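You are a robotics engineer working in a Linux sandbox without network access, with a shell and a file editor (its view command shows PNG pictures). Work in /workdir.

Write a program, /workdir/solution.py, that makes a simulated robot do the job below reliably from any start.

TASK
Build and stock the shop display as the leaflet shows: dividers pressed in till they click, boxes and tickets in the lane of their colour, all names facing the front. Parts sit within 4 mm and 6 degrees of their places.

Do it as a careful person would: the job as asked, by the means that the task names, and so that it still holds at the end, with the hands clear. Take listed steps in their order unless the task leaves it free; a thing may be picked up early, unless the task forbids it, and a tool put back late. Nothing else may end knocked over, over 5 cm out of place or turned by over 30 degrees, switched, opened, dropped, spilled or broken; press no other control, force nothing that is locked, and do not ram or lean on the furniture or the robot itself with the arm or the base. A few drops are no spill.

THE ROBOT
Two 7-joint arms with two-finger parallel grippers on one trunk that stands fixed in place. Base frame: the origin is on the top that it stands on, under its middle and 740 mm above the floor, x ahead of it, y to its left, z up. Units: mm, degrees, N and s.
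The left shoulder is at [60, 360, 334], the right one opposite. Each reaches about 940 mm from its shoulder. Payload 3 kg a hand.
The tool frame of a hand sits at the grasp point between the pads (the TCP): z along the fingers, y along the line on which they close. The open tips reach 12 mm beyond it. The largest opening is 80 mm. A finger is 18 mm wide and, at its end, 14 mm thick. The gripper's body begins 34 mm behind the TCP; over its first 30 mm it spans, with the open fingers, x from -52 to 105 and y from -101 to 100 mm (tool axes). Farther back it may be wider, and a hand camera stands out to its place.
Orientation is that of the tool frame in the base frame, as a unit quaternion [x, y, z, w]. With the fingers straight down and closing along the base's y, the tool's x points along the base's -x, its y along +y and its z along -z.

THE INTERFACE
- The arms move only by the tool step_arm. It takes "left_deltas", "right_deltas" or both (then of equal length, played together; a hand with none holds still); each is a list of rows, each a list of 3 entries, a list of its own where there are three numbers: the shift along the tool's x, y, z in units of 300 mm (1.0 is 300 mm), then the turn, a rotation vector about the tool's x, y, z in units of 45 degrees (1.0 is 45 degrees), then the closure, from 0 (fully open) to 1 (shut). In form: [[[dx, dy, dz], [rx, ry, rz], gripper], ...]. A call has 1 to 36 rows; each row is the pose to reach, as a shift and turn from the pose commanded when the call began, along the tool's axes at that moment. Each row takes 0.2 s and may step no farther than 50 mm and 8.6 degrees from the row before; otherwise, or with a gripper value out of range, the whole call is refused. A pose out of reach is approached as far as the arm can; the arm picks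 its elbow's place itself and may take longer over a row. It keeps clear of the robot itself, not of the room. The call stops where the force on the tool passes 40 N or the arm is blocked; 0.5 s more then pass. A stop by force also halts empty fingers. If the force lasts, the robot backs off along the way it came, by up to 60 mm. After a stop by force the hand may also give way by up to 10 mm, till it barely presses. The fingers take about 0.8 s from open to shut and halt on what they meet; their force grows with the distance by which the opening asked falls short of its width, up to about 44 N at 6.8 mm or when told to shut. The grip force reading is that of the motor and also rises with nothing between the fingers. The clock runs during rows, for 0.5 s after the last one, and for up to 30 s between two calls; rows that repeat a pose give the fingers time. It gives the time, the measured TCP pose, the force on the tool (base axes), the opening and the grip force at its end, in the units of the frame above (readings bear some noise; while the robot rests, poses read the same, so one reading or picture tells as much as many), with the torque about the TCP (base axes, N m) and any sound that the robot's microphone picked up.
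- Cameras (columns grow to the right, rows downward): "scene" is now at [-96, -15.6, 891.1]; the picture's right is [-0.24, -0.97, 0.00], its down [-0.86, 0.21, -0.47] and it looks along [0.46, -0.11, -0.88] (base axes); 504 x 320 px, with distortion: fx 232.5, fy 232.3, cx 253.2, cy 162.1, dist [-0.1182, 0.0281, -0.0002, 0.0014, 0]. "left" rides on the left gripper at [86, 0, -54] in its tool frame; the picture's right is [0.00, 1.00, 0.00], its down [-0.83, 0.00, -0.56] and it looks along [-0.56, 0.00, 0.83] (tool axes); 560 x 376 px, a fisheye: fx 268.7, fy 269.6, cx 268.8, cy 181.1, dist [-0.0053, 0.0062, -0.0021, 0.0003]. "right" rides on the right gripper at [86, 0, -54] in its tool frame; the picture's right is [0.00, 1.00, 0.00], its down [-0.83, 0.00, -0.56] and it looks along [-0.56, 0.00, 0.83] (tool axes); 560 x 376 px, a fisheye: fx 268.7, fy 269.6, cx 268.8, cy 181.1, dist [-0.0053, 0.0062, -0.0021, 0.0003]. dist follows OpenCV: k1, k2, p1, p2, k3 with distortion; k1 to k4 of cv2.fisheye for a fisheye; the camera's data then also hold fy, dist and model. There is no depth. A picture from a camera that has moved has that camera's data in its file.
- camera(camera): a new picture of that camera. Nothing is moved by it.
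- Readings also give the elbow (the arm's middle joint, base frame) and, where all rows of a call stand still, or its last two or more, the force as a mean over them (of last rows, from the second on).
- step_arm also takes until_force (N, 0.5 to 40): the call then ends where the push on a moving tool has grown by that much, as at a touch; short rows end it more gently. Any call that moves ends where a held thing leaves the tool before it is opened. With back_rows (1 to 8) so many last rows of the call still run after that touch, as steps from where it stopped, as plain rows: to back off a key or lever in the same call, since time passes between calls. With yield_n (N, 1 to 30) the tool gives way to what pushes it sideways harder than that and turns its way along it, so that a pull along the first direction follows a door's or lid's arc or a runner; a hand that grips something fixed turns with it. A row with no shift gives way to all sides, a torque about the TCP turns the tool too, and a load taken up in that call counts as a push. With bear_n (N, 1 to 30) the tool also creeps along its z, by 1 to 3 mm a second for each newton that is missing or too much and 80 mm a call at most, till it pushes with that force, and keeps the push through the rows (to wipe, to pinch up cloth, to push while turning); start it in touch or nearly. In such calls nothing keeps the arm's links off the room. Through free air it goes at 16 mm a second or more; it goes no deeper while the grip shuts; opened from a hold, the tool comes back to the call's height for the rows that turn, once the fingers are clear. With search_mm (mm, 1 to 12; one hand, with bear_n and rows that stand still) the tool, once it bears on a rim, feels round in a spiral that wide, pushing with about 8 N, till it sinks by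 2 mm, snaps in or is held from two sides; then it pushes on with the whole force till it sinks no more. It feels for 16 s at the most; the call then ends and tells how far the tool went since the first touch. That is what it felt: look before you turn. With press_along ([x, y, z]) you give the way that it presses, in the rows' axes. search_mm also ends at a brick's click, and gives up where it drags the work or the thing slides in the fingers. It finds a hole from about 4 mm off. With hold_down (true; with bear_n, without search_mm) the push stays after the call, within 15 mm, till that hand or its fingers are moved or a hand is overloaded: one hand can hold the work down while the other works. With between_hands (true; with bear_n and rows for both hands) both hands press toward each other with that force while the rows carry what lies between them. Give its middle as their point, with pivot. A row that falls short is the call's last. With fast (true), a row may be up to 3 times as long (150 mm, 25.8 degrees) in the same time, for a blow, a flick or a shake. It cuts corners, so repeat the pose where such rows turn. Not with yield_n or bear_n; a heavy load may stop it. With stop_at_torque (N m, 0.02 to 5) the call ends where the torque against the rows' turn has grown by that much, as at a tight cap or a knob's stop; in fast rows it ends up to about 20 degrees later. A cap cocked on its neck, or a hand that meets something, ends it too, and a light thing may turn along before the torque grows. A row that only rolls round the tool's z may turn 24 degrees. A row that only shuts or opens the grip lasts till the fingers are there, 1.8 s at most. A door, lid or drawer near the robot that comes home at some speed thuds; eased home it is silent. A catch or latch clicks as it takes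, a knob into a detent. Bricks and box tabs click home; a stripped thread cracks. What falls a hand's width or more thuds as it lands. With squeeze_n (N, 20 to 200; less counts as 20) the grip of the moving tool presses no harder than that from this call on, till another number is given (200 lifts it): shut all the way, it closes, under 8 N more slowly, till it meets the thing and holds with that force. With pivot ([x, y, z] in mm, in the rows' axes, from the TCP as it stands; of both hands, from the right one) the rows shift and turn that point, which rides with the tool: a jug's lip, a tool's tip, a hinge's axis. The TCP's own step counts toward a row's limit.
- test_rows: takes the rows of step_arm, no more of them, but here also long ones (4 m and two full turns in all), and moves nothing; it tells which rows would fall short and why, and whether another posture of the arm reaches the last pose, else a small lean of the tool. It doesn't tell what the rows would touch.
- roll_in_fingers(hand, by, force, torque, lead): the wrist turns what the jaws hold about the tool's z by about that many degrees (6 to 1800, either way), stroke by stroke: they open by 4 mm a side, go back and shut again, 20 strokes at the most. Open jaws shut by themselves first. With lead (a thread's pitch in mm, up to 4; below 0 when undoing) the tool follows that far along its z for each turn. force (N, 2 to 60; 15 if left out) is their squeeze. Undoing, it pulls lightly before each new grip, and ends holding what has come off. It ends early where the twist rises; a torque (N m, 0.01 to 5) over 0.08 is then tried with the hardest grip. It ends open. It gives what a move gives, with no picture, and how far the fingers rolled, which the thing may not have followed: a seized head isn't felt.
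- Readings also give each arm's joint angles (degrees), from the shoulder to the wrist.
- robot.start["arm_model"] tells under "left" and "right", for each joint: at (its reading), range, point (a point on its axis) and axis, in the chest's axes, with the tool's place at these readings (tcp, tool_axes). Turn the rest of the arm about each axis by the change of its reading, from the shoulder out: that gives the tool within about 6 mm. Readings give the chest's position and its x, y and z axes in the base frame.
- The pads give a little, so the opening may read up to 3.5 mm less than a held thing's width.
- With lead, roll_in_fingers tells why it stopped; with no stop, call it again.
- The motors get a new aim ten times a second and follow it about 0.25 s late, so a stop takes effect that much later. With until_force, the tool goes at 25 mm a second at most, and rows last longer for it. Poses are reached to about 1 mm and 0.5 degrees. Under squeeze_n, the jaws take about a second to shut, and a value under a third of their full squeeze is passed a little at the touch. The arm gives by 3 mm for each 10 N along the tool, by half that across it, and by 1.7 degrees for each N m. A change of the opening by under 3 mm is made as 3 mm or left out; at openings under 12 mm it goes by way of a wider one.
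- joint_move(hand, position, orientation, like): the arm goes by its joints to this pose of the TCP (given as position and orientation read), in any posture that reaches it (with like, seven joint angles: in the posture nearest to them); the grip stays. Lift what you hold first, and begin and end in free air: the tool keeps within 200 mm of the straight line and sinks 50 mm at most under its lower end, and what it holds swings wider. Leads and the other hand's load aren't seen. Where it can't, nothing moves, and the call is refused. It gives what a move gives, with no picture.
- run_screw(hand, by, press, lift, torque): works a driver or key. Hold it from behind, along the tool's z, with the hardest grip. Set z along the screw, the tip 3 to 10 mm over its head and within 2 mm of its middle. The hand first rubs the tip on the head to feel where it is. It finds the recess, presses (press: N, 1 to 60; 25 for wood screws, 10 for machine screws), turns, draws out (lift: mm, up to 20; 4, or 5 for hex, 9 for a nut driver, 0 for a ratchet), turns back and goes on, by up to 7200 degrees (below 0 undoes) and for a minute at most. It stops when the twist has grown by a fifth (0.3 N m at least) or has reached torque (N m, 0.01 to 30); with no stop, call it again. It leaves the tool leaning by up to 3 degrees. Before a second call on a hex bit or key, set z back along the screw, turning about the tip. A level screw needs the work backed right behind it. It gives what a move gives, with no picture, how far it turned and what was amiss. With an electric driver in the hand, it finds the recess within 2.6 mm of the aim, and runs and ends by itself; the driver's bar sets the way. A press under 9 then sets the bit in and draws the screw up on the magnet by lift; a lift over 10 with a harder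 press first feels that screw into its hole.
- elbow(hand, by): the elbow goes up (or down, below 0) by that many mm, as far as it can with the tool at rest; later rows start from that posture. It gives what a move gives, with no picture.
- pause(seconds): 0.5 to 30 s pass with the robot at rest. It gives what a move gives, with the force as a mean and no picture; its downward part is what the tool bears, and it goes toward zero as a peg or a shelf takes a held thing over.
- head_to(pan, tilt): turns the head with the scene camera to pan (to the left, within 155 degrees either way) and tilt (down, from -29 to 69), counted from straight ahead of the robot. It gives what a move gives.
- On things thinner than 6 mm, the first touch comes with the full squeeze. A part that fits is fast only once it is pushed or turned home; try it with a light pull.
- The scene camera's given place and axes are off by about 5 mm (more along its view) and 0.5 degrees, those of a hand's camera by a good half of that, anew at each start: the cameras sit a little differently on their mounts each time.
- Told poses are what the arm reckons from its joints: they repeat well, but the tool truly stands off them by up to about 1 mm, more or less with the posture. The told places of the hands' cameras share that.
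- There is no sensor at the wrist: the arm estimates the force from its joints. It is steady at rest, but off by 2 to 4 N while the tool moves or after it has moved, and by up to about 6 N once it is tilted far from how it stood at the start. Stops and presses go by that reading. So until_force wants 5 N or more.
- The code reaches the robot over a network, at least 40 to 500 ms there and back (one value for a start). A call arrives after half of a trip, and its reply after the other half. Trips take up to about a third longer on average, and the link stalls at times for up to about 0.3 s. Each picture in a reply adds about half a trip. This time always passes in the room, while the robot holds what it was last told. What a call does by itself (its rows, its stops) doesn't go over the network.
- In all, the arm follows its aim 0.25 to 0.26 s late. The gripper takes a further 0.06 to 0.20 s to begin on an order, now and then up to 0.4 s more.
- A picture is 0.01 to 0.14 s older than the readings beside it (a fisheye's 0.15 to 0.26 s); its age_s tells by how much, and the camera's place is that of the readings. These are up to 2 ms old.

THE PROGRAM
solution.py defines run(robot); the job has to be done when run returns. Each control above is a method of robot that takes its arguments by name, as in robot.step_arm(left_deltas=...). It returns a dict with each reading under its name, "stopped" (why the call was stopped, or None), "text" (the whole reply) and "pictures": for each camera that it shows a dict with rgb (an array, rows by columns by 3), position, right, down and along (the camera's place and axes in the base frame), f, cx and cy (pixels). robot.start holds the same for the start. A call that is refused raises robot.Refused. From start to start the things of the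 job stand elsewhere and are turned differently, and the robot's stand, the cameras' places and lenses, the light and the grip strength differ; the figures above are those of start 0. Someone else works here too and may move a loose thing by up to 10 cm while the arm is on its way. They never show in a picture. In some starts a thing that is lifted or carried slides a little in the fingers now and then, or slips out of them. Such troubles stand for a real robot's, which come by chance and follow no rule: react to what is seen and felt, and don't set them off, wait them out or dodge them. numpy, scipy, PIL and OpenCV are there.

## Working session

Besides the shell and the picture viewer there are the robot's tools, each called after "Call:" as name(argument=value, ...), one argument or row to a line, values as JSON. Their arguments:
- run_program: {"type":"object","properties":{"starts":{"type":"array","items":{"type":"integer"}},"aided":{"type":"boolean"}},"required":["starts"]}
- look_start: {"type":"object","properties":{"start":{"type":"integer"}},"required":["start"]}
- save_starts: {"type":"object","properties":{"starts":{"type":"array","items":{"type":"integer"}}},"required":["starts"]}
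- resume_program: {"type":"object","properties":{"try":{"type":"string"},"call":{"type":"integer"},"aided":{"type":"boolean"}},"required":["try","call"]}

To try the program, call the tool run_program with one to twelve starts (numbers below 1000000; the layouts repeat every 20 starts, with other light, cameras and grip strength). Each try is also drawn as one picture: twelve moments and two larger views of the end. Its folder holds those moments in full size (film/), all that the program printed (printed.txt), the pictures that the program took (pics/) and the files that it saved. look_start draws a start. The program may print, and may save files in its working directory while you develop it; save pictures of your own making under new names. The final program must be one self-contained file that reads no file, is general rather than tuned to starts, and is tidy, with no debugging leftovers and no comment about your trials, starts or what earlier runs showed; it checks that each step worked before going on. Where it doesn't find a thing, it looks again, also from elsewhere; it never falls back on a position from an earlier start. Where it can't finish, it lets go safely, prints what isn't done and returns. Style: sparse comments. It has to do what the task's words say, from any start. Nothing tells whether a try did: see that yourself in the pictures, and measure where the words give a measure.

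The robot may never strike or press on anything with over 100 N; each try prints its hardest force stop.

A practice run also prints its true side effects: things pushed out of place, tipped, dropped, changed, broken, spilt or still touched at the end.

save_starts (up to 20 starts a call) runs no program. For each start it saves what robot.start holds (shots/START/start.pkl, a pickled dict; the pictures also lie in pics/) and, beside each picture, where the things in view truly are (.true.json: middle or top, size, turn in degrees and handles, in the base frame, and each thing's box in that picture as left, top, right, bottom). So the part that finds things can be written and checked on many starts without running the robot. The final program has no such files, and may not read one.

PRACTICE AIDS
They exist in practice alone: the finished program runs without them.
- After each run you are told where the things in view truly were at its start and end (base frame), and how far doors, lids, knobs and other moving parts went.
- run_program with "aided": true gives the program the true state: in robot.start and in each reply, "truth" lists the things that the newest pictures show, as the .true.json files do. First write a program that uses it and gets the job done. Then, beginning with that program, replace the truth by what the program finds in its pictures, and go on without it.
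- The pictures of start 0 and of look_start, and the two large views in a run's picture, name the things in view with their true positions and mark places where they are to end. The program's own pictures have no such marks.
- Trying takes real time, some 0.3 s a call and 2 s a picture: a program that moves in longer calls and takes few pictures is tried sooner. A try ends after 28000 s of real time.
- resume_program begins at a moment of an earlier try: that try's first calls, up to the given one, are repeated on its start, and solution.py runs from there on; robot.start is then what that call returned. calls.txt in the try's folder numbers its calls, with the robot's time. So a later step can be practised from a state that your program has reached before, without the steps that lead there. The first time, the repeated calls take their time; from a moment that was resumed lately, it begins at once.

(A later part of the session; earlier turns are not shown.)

```bash
cd /workdir && wc -l src/*.py && cat src/d_plan.py
```

```text
   256 src/a_geometry.py
   527 src/b_vision.py
   172 src/c_arm.py
   435 src/d_plan.py
   731 src/e_job.py
    97 src/zz_dev.py
  2218 total


# ---------------------------------------------------------------- planning

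class Grip:
    """A way to hold a part: the tool's pose in the part's frame, and the width between the pads.

    The part is let go `drop` above its seat; the fingers go `sink` deeper than planned, down to the table.
    """

    def __init__(self, point, closing, approach, width, cost, drop=0.0, sink=0.0):
        self.pose = pose(point, np.c_[np.cross(closing, approach), closing, approach])
        self.width, self.cost, self.drop, self.sink = width, cost, drop, sink


def grips(axis, width, points, tilts, cost=0.0, lead=0.0, back=0.0, up=Z):
    """Grips that close along an axis, best first. A lead toward the camera brings a long part's end into view."""
    return [Grip(point + lead * np.cross(up, flip * axis) + back * rot(axis * tilt) @ up, flip * axis,
                 rot(axis * tilt) @ -up, width, cost + min(0.5 * i + 0.3 * j, 3))
            for i, point in enumerate(points) for j, tilt in enumerate(tilts) for flip in (1, -1)]


def pinches(axis, width, points, down, tilt=0.0):
    """Grips across the edges of a part that lies flat; the points lie in its lower face."""
    approach = rot(axis * tilt) @ down
    tip = 14 * approach - 9 * np.sign(tilt) * np.cross(axis, approach)
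    return [Grip(point - tip, flip * axis, approach, round(width), ROUGH + 0.3 * i + abs(tilt) / 10, sink=2.3)
            for i, point in enumerate(np.array(points, float)) for flip in (1, -1)]


def body_room(shape, grip):
    body = Shape(hand(0).prisms[:len(BODY)])
    return body.distance(carry(inv(grip.pose), shape.at)).min()


@lru_cache(None)
def can_share(first, second, room=3.5):
    """Whether two hands have room on one part, as they come, shut and go."""
    return 55 < angle(first.pose[:3, 2], second.pose[:3, 2]) < 125 and all(
        hand(a.width + gap).distance(carry(inv(a.pose) @ backed(b.pose, back), hand(b.width + gap).at)).min() > room
        for gap, back in ((16, 0), (0, 0), (16, 25), (16, 50)) for a, b in ((first, second), (second, first)))


# A grip that costs this much only serves to bring a part to where it can be taken better.
ROUGH = 6
TILTS = (0, 15, -15, 30, -30, 45, -45, 60, -60)
ROUND = (90, -90, 68, -68, 112, -112, 45, -45, 135, -135, 158, -158)
RAIL_POINTS = (54, -54, 68, -68, 42, -42, 14, -14, 0)
ASKEW = (15, 26, 36, 45)
CIRCLE = (0, 22, -22) + ROUND + (180,)
GRIPS = {
    'divider': (grips(Y, 4, [(24, 0, 53)], (30, 20, 40, 10, 50, 0, -15, -30))
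                + grips(Y, 4, [(-27, 0, 30), (-27, 0, 10)], ROUND, ROUGH)
                + grips(Y, 4, [(28, 0, 52), (0, 0, 42), (-27, 0, 32), (27, 0, 11)], CIRCLE, ROUGH + 2, back=5)
                + [g for s, tilt in product((1, -1), (0, 18, -18, 34, -34))
                   for x, width in (((-27, 45), (-10, 51), (-46, 25), (46, 38.5)) if tilt else
                                    ((-27, 48), (-10, 54), (-52, 25), (52, 38.5)))
                   for g in pinches(Z, width, [(x, 2 * s, width / 2)], s * Y, tilt)]),
    'rail': (grips(X, 4, [(0, 0, 36.5)], TILTS[:5], lead=9) + grips(X, 4, [(0, 0, 33)], TILTS[:7], 2)
             + grips(X, 4, [(0, 54, 33), (0, -54, 33), (0, 75, 33), (0, -75, 33)], TILTS[:7], ROUGH)
             + [g for slope in (0, 10, -10) for g in pinches(
                 rot(slope * Y) @ Z, 34, [(2 + abs(slope) / 10, y, 17) for y in RAIL_POINTS], rot(slope * Y) @ X)]
             + pinches(rot(19.3 * Y) @ Z, 36, [(-7.6, y, 18.4) for y in RAIL_POINTS], rot(19.3 * Y) @ -X)),
    'panel': ([g for g in grips(X, 4, [(0, 0, 145)], TILTS[:5], lead=10) if g.pose[2, 0] > -0.1]
              + grips(X, 4, [(0, y, z) for z in (143, 22) for y in (0, 78, -78)], CIRCLE, ROUGH)),
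    'box': (grips(X, 26, [(0, 0, 63)], TILTS) + grips(Y, 46, [(0, 0, 63)], TILTS, 1.5)
            + [g for axis, width in ((X, 26), (Y, 46))
               for g in grips(axis, width, [(0, 0, 22), (0, 0, 12), (0, 0, 34)], ROUND, ROUGH, back=5)]),
    'ticket': (grips(Y, 40, [(0, 0, 34)], TILTS + (52, -52), ROUGH)
               + grips(Y, 40, [(0, 0, 8)], ROUND, ROUGH + 2, back=7)
               + grips(Y, 40, [(0, 0, 31), (0, 0, 19)], ROUND[:8], ROUGH + 3, back=8)
               + grips(Z, 38, [(0, 12, 19), (0, -12, 19)], ROUND[:10], ROUGH + 4, back=8, up=Y)
               + grips(X, 3, [(0, 0, 19)], CIRCLE, ROUGH + 4, back=18)
               + [g for s, tilt in product((1, -1), (0, 18, -18, 32, -32))
                  for g in pinches(Y, 40, [(1.5 * s, 0, z) for z in (19, 10, 28)], s * X, tilt)
                  + pinches(Z, 38, [(1.5 * s, y, 19) for y in (0, -10, 10)], s * X, tilt)])}
# In its pocket a ticket leaves room for the fingertips only at its top: it drops the last bit.
GRIPS['ticket'] += [Grip((x, 0, 32) + 12 * rot(Y * tilt) @ Z, flip * Y, rot(Y * tilt) @ -Z, 40, cost - flip, 7.5)
                    for x, tilt, cost in ((-1.5, -14, 1.5), (-1.5, -20, 1.7), (-1.5, -30, 2), (-3.5, -8, 2.5))
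                    for flip in (1, -1)]
GRIPS = {kind: [g for g in some if body_room(SHAPES[kind], g) > 0] for kind, some in GRIPS.items()}
HOVER = {'divider': 50, 'rail': 45, 'panel': 75, 'box': 62, 'ticket': 36}


@dataclass(eq=False)
class Move:
    """One hand's share of a carry: how it holds the thing, from where and to where.

    The hand may take a slanting plate with its pads `askew` by some degrees; they square it up as it rises.
    """
    arm: Arm
    thing: Thing
    grip: Grip
    opening: float
    cost: float
    start: np.ndarray = None
    target: np.ndarray = None
    final: bool = False
    handed: bool = False
    askew: float = 0.0

    def taking(self, T):
        return T @ self.grip.pose @ pose(R=rot(X * self.askew))


def straddles(move, opening):
    """Whether the open hand comes down round the thing without touching it."""
    tools = [inv(move.start) @ raised(move.taking(move.start), height) for height in (0, 8, 16, 24)]
    return all(min(move.thing.shape.distance(carry(T, hand(opening).at)).min(),
                   hand(opening).distance(carry(inv(T), move.thing.shape.at)).min()) > 1.5 for T in tools)


class Bench:
    """What is known about the table."""

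    def __init__(self, arms):
        self.arms, self.base, self.frame = arms, None, None
        self.things, self.holders, self.furniture, self.barred = [], [], [], []
        self.fixed = [Thing('pole', np.eye(4))] + [
            Thing('column', pose(arm.shoulder * (1, 1, 0), rot(X * 90))) for arm in arms]
        self.phantoms, self.touched = [], set()
        self.cells = grid(np.arange(-160, 161, 4.0), np.arange(-440, 441, 4.0), [0])
        self.bare = np.zeros(len(self.cells))

    def lay_out(self, T):
        """The base stands in the middle of the board at first; that is the board's frame."""
        self.base, self.frame, self.furniture = Thing('base', T), T, [Thing('furniture', T), Thing('board', T)]

    def move_base(self, change):
        for thing in [self.base] + [t for t in self.things if t.placed]:
            thing.pose = change @ thing.pose
        for arm in self.arms:
            arm.base = change @ arm.base

    def others(self, *things):
        return [t for t in [self.base] + self.things if t not in things]

    def loose(self, kind, colour):
        return [t for t in self.things if (t.kind, t.colour) == (kind, colour) and not t.placed]

    def missing(self, kind, colour):
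        return KIT[kind, colour] - sum((t.kind, t.colour) == (kind, colour) for t in self.things)

    def note_bare(self, view):
        uv = view.project(carry(self.frame, self.cells))
        self.bare = np.maximum(self.bare, sample(cv2.erode(view.likeness('wood') * view.open, None), uv))

    def note_holder(self, thing):
        """A thin part that is found standing square on the board stands in a holder."""
        kind, turn = thing.kind + ' holder', skew(thing.pose, self.frame)
        if kind in SHAPES and not thing.handled and thing.upright and thing.pose[2, 3] < BOARD + 4 and abs(turn) < 10:
            if thing.kind == 'ticket':
                thing.pose = twist(np.r_[0, 0, 0, -turn * Z], thing.middle) @ thing.pose
            place = pose(at_height(thing.pose, BOARD)[:3, 3], self.frame[:3, :3])
            known = [h for h in self.holders if np.linalg.norm(h.pose - place) < 30 or h.kind == kind == 'panel holder']
            if not known:
                self.holders.append(Thing(kind, place))
            elif thing.kind != 'panel':
                known[0].pose = place
        elif thing.kind == 'ticket' and thing.upright and abs(turn) < 10:
            self.note_lean(thing)

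    def note_lean(self, ticket):
        """In a holder a ticket stands straight or leans with its foot in the slot; its top tells which."""
        for T in (holder.pose for holder in self.holders if holder.kind == 'ticket holder'):
            x, y, z = carry(inv(T) @ ticket.pose, 38 * Z)
            if abs(x) < 6.5 and abs(y) < 8 and abs(z - 38) < 3:
                lean = np.degrees(x / 32) * (abs(x) > 2.5)
                facing = rot(Z * 180 * (ticket.pose[:3, 0] @ T[:3, 0] < 0))
                ticket.pose = T @ pose((x, y, 38), rot(lean * Y)) @ pose(-38 * Z, facing)

    def room(self, shape, T, without=()):
        """The distance from a shape at T to everything else, up to 25 mm."""
        points, back = carry(T, shape.at), inv(T)
        room = min(25, points[:, 2].min() + 2)
        for thing in self.fixed + self.furniture + self.barred + self.holders + self.others(*without):
            if thing.shape.distance(carry(inv(thing.pose) @ T, shape.middle)) > shape.radius + 25:
                continue
            for body, at in ((thing.shape, carry(inv(thing.pose), points)),
                             (shape, carry(back @ thing.pose, thing.shape.at))):
                near = at[((at > body.lo - 25) & (at < body.hi + 25)).all(1)]
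                if len(near):
                    room = min(room, body.distance(near).min())
        return room

    def hand_room(self, thing, tool, opening):
        """The room for a hand that comes down on the thing."""
        room = 25
        for height in (0, 20, 50, 90):
            room = min(room, self.room(hand(opening), raised(tool, height), [thing]))
            if room < 0:
                break
        return room

    def paths(self, arm, start, goal, opening, load=None, hold=None):
        """Ways up, across at the lowest safe height, and down. Where it is tight, the hand turns in the open."""
        def room(T):
            free = self.room(hand(round(opening / 4) * 4 + 4), T, [load])
            return min(free, self.room(load.shape, T @ inv(hold), [load])) if load else free

        def clear(poses, margin, ease):
            way = (T for A, B in pairwise(poses) for T in arm.line(A, B, 25))
            tight = min(margin, ends)
            return all(room(T) > (tight if np.linalg.norm(places - T[:2, 3], axis=1).min() < ease else margin)
                       for T in way)

        low, high = sorted((start[2, 3], goal[2, 3]))
        ends, places = min(room(start), room(goal)) - 1.5, np.array([start[:2, 3], goal[:2, 3]])
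        over, under = np.arange(high, max(high, 340) + 1, 15), np.arange(low, high - 20, 20)
        detours = [[pose((self.base.middle[0] + 40, y, 0), T[:3, :3]) for T, y in zip((start, goal), ys)]
                   for ys in ((), [places[:, 1].mean()] * 2, places[:, 1])]
        # A load may slide down in the fingers, so it first gets more room below.
        tiers = [(12, 0, 18)] * bool(load) + [(12, 0, 0), (4, 0, 0), (4, 80, 0)]
        for (margin, ease, sag), via, heights in product(tiers, detours, (over, under)):
            for height in heights:
                corners = [at_height(T, height) for T in (start, *via, goal)]
                across = [arm.outward(T) for T in corners[:1] + [
                    T for A, B in pairwise(corners) for T in arm.line(A, B, 70, 30)]]
                if (all(clear([shifted(T, -Z * dip) for T in across], margin, ease) for dip in {0, sag})
                        and clear([start, across[0]], margin, np.inf) and clear([across[-1], goal], margin, np.inf)):
                    yield across[:1] + across + across[-1:] + [goal, goal]
                    break

    def vantage(self, arm, target, yaw, down, distance):
        """A pose from which the hand's camera sees the target, as near to the wished one as can be."""
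        changes = grid([0, 20, -20, 45, -45, 90, -90], [0, 10, -10, 20, -20], [0, 40, 80, -30])
        screens = [t for t in self.things if t.kind == 'panel' and t.distance(target) > 10]
        for turn, dip, back in sorted(changes, key=lambda c: np.abs(c) @ (1, 1.5, 0.5)):
            T = aimed(target, yaw + turn, down + dip, distance + back)
            sight = np.linspace(target, (T @ MOUNT)[:3, 3], 60)
            if (arm.reaches(T) and arm.stretch(T) > 228 and all(self.room(hand(gap), T) > 15 for gap in (80, 40, 0))
                    and (distance > 200 or all(t.distance(sight).min() > 3 for t in screens))):
                return T
        return None

    def spots(self, thing, near, margins):
        """Bare places on the board for a thing to stand in, with each margin in turn, nearest first."""
        taken = self.cells[self.bare < 0.5]
        places = [pose((x, y, 0), rot(Z * yaw))
                  for x, y, yaw in grid(range(-100, 101, 25), range(-330, 331, 30), range(0, 360, 30))]
        places.sort(key=lambda T: np.linalg.norm(carry(self.frame, T[:3, 3]) - near))
        for margin, T in product(margins, places):
            if not (np.abs(carry(inv(T), taken)[:, :2]) < thing.shape.hi[:2] + margin).all(1).any():
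                T = self.frame @ T
                if all(self.room(thing.shape, shifted(T, Z * z), [thing]) > 8 for z in (10, 45, 80, 115)):
                    yield T

    def stands(self, thing):
        """Where the thing can stand upright to be taken anew, nearest first."""
        if thing.kind in ('box', 'rail'):
            return self.spots(thing, thing.middle, [12])
        free = [h.pose for h in self.holders if h.kind == thing.kind + ' holder'
                and all(np.linalg.norm((t.pose - h.pose)[:3, 3]) > 15 for t in self.others(thing))]
        return [T @ pose(R=rot(Z * yaw)) for T in sorted(free, key=lambda T: np.linalg.norm(T[:3, 3] - thing.middle))
                for yaw in (0, 180)]


class Planner:
    """A plan is a list of moves. Between two of them the thing changes hands, or stands somewhere for a new grip."""

    def __init__(self, bench):
        self.bench, self.arms = bench, bench.arms
        self.doubts, self.swept = Counter(), []

    def effort(self, arm, grip, T):
        return grip.cost / 2 + self.doubts[arm, grip] + arm.strain(T @ grip.pose)

    def takes(self, arm, thing, grip, start, rough, margin):
        """The move with which the arm can take the thing from the start, if it can."""
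        slant = np.degrees(np.arcsin(np.clip((start @ grip.pose)[2, 1], -1, 1)))
        for askew in [0] + [a for a in ASKEW if rough and grip.width < 5 and a < abs(slant) < a + 35]:
            move = Move(arm, thing, grip, 0, 0, start, askew=askew * np.sign(slant))
            tool, width = move.taking(start), grip.width + askew // 2
            if abs(tool[2, 1]) < 0.75 and arm.reaches(tool) and arm.reaches(arm.outward(raised(tool, 50))):
                room, opening = max((min(self.bench.hand_room(thing, tool, width + 2 * gap), gap - 2), width + 2 * gap)
                                    for gap in (10, 5))
                if room > margin and (not (askew or grip.sink) or straddles(move, opening)):
                    cost = self.effort(arm, grip, start) - 0.5 * room + 3 * abs(tool[2, 1]) + askew / 10
                    return replace(move, opening=opening, cost=cost)
        return None

    def leaves(self, arm, thing, grip, goal, final):
        """The move with which the arm can leave the thing at the goal, if it can."""
        target = shifted(goal, Z * grip.drop * final)
        tool = target @ grip.pose
        blind = thing.kind == 'ticket' and thing.plain < 0.25 and grip.pose[0, 0] > 0
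        fitting = grip.cost < ROUGH and not blind if final else not (grip.sink and thing.at(goal).upright)
        if (fitting and self.doubts[arm, grip] < 2 and arm.reaches(tool)
                and arm.reaches(raised(tool, HOVER[thing.kind]))):
            room = self.bench.hand_room(thing, tool, grip.width + 10)
            if room > (0.8 if final or grip.sink else 3):
                cost = self.effort(arm, grip, goal) - 0.4 * min(room, 5)
                return Move(arm, thing, grip, grip.width + 16, cost, target=target, final=final)
        return None

    def beginnings(self, thing, start, rough, margin=1.5):
        moves = (self.takes(arm, thing, grip, start, rough, margin) for arm in self.arms for grip in GRIPS[thing.kind]
                 if (rough or grip.cost < ROUGH) and self.doubts[arm, grip] < 2)
        return list(filter(None, moves))

    def endings(self, thing, goal, final):
        moves = (self.leaves(arm, thing, grip, goal, final) for arm in self.arms for grip in GRIPS[thing.kind])
        return list(filter(None, moves))

    def direct(self, beginnings, goal, final):
        """Plans in which one hand carries the thing to the goal, best first."""
        pairs = ((a, self.leaves(a.arm, a.thing, a.grip, goal, final)) for a in beginnings)
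        moves = [replace(a, target=b.target, final=final, cost=a.cost + b.cost) for a, b in pairs if b]
        return ([move] for move in sorted(moves, key=lambda move: move.cost))

    def passing(self, beginnings, goal, final):
        """Plans in which one hand takes the thing and gives it to the other, best first."""
        endings = self.endings(beginnings[0].thing, goal, final) if beginnings else []
        for a, b in sorted(product(beginnings, endings), key=lambda pair: pair[0].cost + pair[1].cost):
            if a.arm is not b.arm and can_share(a.grip, b.grip):
                for T in islice(self.meetings(a, b), 2):
                    yield [replace(a, target=T, handed=True), replace(b, start=T)]

    def relaying(self, beginnings, goal, final):
        """Plans in which the thing goes to the other hand and back."""
        for a in sorted(beginnings, key=lambda move: move.cost)[:6]:
            other = next(arm for arm in self.arms if arm is not a.arm)
            spans = (Move(other, a.thing, grip, grip.width + 16, self.doubts[other, grip] + grip.cost / 2)
                     for grip in GRIPS[a.thing.kind] if not grip.sink and can_share(a.grip, grip, 5))
            spans = [replace(b, start=T) for b in islice(spans, 24) for T in islice(self.meetings(a, b), 1)]
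            for b, c in islice(self.passing(spans, goal, final), 4):
                yield [replace(a, target=b.start, handed=True), b, c]

    def meetings(self, giving, taking):
        """Poses in the air in which both hands can hold the thing, each leaning to its own side."""
        thing, holds = giving.thing, {move.arm: move.grip for move in (giving, taking)}
        left, right = (holds[arm].pose for arm in self.arms)
        up, across = -unit(left[:3, 2] + right[:3, 2]), unit(right[:3, 2] - left[:3, 2])
        turned = pose(R=np.array([np.cross(across, up), across, up])) @ pose(-(left + right)[:3, 3] / 2)
        middle = self.bench.base.middle[1]
        sides = sorted((190, 0, -190), key=lambda y: abs(middle + y - thing.middle[1]))
        for z, y, yaw in grid([130, 180, 230, 280], sides, [0, 30, -30]):
            T = pose((390, middle + y, z), rot(Z * yaw)) @ turned
            tools = [(arm, backed(T @ grip.pose, back)) for arm, grip in holds.items() for back in (0, 70)]
            if (all(arm.reaches(tool) and arm.roll(tool) < 130 for arm, tool in tools)
                    and all(self.bench.room(hand(64), tool, [thing]) > 20 for _, tool in tools)
                    and self.bench.room(thing.shape, T, [thing]) > 20):
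                yield T

    def routes(self, thing, start, goal, way, stops):
        """Plans that begin in that way and stand the thing down so many times before the goal."""
        beginnings = self.beginnings(thing, start, stops > 0 or way != self.direct)
        if not stops:
            yield from way(beginnings, goal, True)
            return
        for stand in islice(self.bench.stands(thing), 60 if beginnings else 0):
            firsts = list(islice(way(beginnings, stand, False), 2))
            for rest in islice(self.routes(thing, stand, goal, self.direct, stops - 1), 2 if firsts else 0):
                yield from (first + rest for first in firsts)

    def by_sliding(self, thing, goal, *route):
        """Slides of the panel along its holder that make room for such a route, best first."""
        moves, ends = [], [thing.middle, goal[:3, 3]]
        for panel in [t for t in self.bench.loose('panel', 'panel') if t.upright and t.distance(ends).min() < 190]:
            start, beginnings = panel.pose, self.beginnings(panel, panel.pose, False)
            holder = next((h.pose for h in self.bench.holders if h.kind == 'panel holder'), start)
            for shift in (0, 50, -50, 75, -75, 100, -100, 115, 130):
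                target = shifted(start, holder[:3, 1] * (shift - (start - holder)[:3, 3] @ holder[:3, 1]))
                if np.linalg.norm(target - start) < 20 or self.bench.room(PANEL, shifted(target, Z * 20), [panel]) < 3:
                    continue
                panel.pose = target
                after = next(self.routes(thing, thing.pose, goal, *route), None)
                panel.pose = start
                for move, in islice(self.direct(beginnings, target, False), 2 if after else 0):
                    moves.append(replace(move, cost=sum(m.cost for m in after) + abs(shift) / 200))
        return ([move] for move in sorted(moves, key=lambda move: move.cost))

    def prospect(self, thing, T, goal):
        """How well the thing could be taken on from lying at T; 1 or more if there is a plan."""
        beginnings = self.beginnings(thing, T, True)
        return min(len(beginnings) / 8, 0.9) + any(self.passing(beginnings, goal, True))

    def by_laying(self, thing, goal):
        """Plans that pinch a thing up from a tight place and lay it down in the open."""
        beginnings = [move for move in self.beginnings(thing, thing.pose, True, -0.5) if move.grip.sink]
        rest = centred(laid_flat(thing, True))
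        for spot in islice(self.bench.spots(thing, thing.middle, (45, 25)), 200 if beginnings else 0):
            if np.linalg.norm((spot[:3, 3] - thing.middle)[:2]) > 50:
                plans = list(islice(self.direct(beginnings, spot @ rest, False), 2))
                if plans and self.prospect(thing, spot @ rest, goal) >= 1:
                    yield from plans

    def by_sweeping(self, thing, goal):
        """Pushes with the shut fingertips that leave the thing lying where it can be taken better, best first."""
        options = []
        for bearing, length in grid(np.arange(0, 360, 22.5), (20, 45, 75, 105)):
            way = rot(Z * bearing) @ self.bench.frame[:3, 0] * length
            rub = max(2 - self.bench.room(thing.shape, shifted(thing.pose, way * t + 3 * Z), [thing])
                      for t in np.linspace(0.15, 1, 8))
            if rub < 4.5:
                after = laid_flat(thing.at(shifted(thing.pose, way)), True).pose
                tried = sum(np.linalg.norm(at - thing.middle) < 10 and angle(old, way) < 45 for at, old in self.swept)
                cost = length / 300 + max(rub, 0) / 4 + 2 * tried - self.prospect(thing, after, goal)
                options.append((cost, way))
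        for _, way in sorted(options, key=lambda option: option[0]):
            yield from islice(self.pushes(thing, way), 2)

    def pushes(self, thing, way):
        """The moves with which shut fingertips can push the thing along that way."""
        (low, high), turns = thing.heights, (0, 180, 90, 270, 45, 135, 225, 315)
        edges = carry(thing.pose, thing.shape.at)
        for level, tilt, turn, arm in product((1, 8, 16), (0, 12, -12, 25, -25, 38), turns, self.arms):
            R = hand_turn(np.degrees(np.arctan2(way[1], way[0])) + turn, tilt)
            middle = pose(np.r_[thing.middle[:2], low + level] - fingertip(R, -Z), R)
            if low + level < high - 1.5 and arm.reaches(middle):
                behind = (shifted(middle, -back * unit(way)) for back in np.arange(thing.shape.radius + 25, 0, -2))
                touch = next((T for T in behind if hand(0).distance(carry(inv(T), edges)).min() < 1), None)
                if touch is None:
                    continue
                tools = [shifted(touch, t * way - 6 * unit(way) * (t == 0)) for t in np.linspace(0, 1, 6)]
                if all(arm.reaches(T) and self.bench.hand_room(thing, T, 0) > 1.5 for T in tools):
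                    point, closing, approach = (inv(thing.pose) @ tools[0])[:3, [3, 1, 2]].T
                    yield [Move(arm, thing, Grip(point, closing, approach, 0, 0), 0, 0, thing.pose,
                                shifted(thing.pose, way + 6 * unit(way)))]

    def plans(self, things, goal):
        """Ways to bring one of the things to the goal, the simplest first.

        A fallen divider comes before the others, since each one in the base leaves less room for the hand.
        """
        kind = things[0].kind
        fallen = [thing for thing in things if not thing.upright]
        ways = [*product((self.direct, self.passing), range(3 if kind == 'ticket' else 2)), (self.relaying, 0)]
        for group, (way, stops) in product((fallen * (kind == 'divider'), things), ways):
            for thing in group:
                yield from islice(self.routes(thing, thing.pose, goal, way, stops), 16)
            if kind != 'panel' and group is things:
                yield from self.by_sliding(things[0], goal, way, stops)
        for thing, way in product(fallen * (kind != 'panel'), (self.by_laying, self.by_sweeping)):
            yield from islice(way(thing, goal), 30)
```

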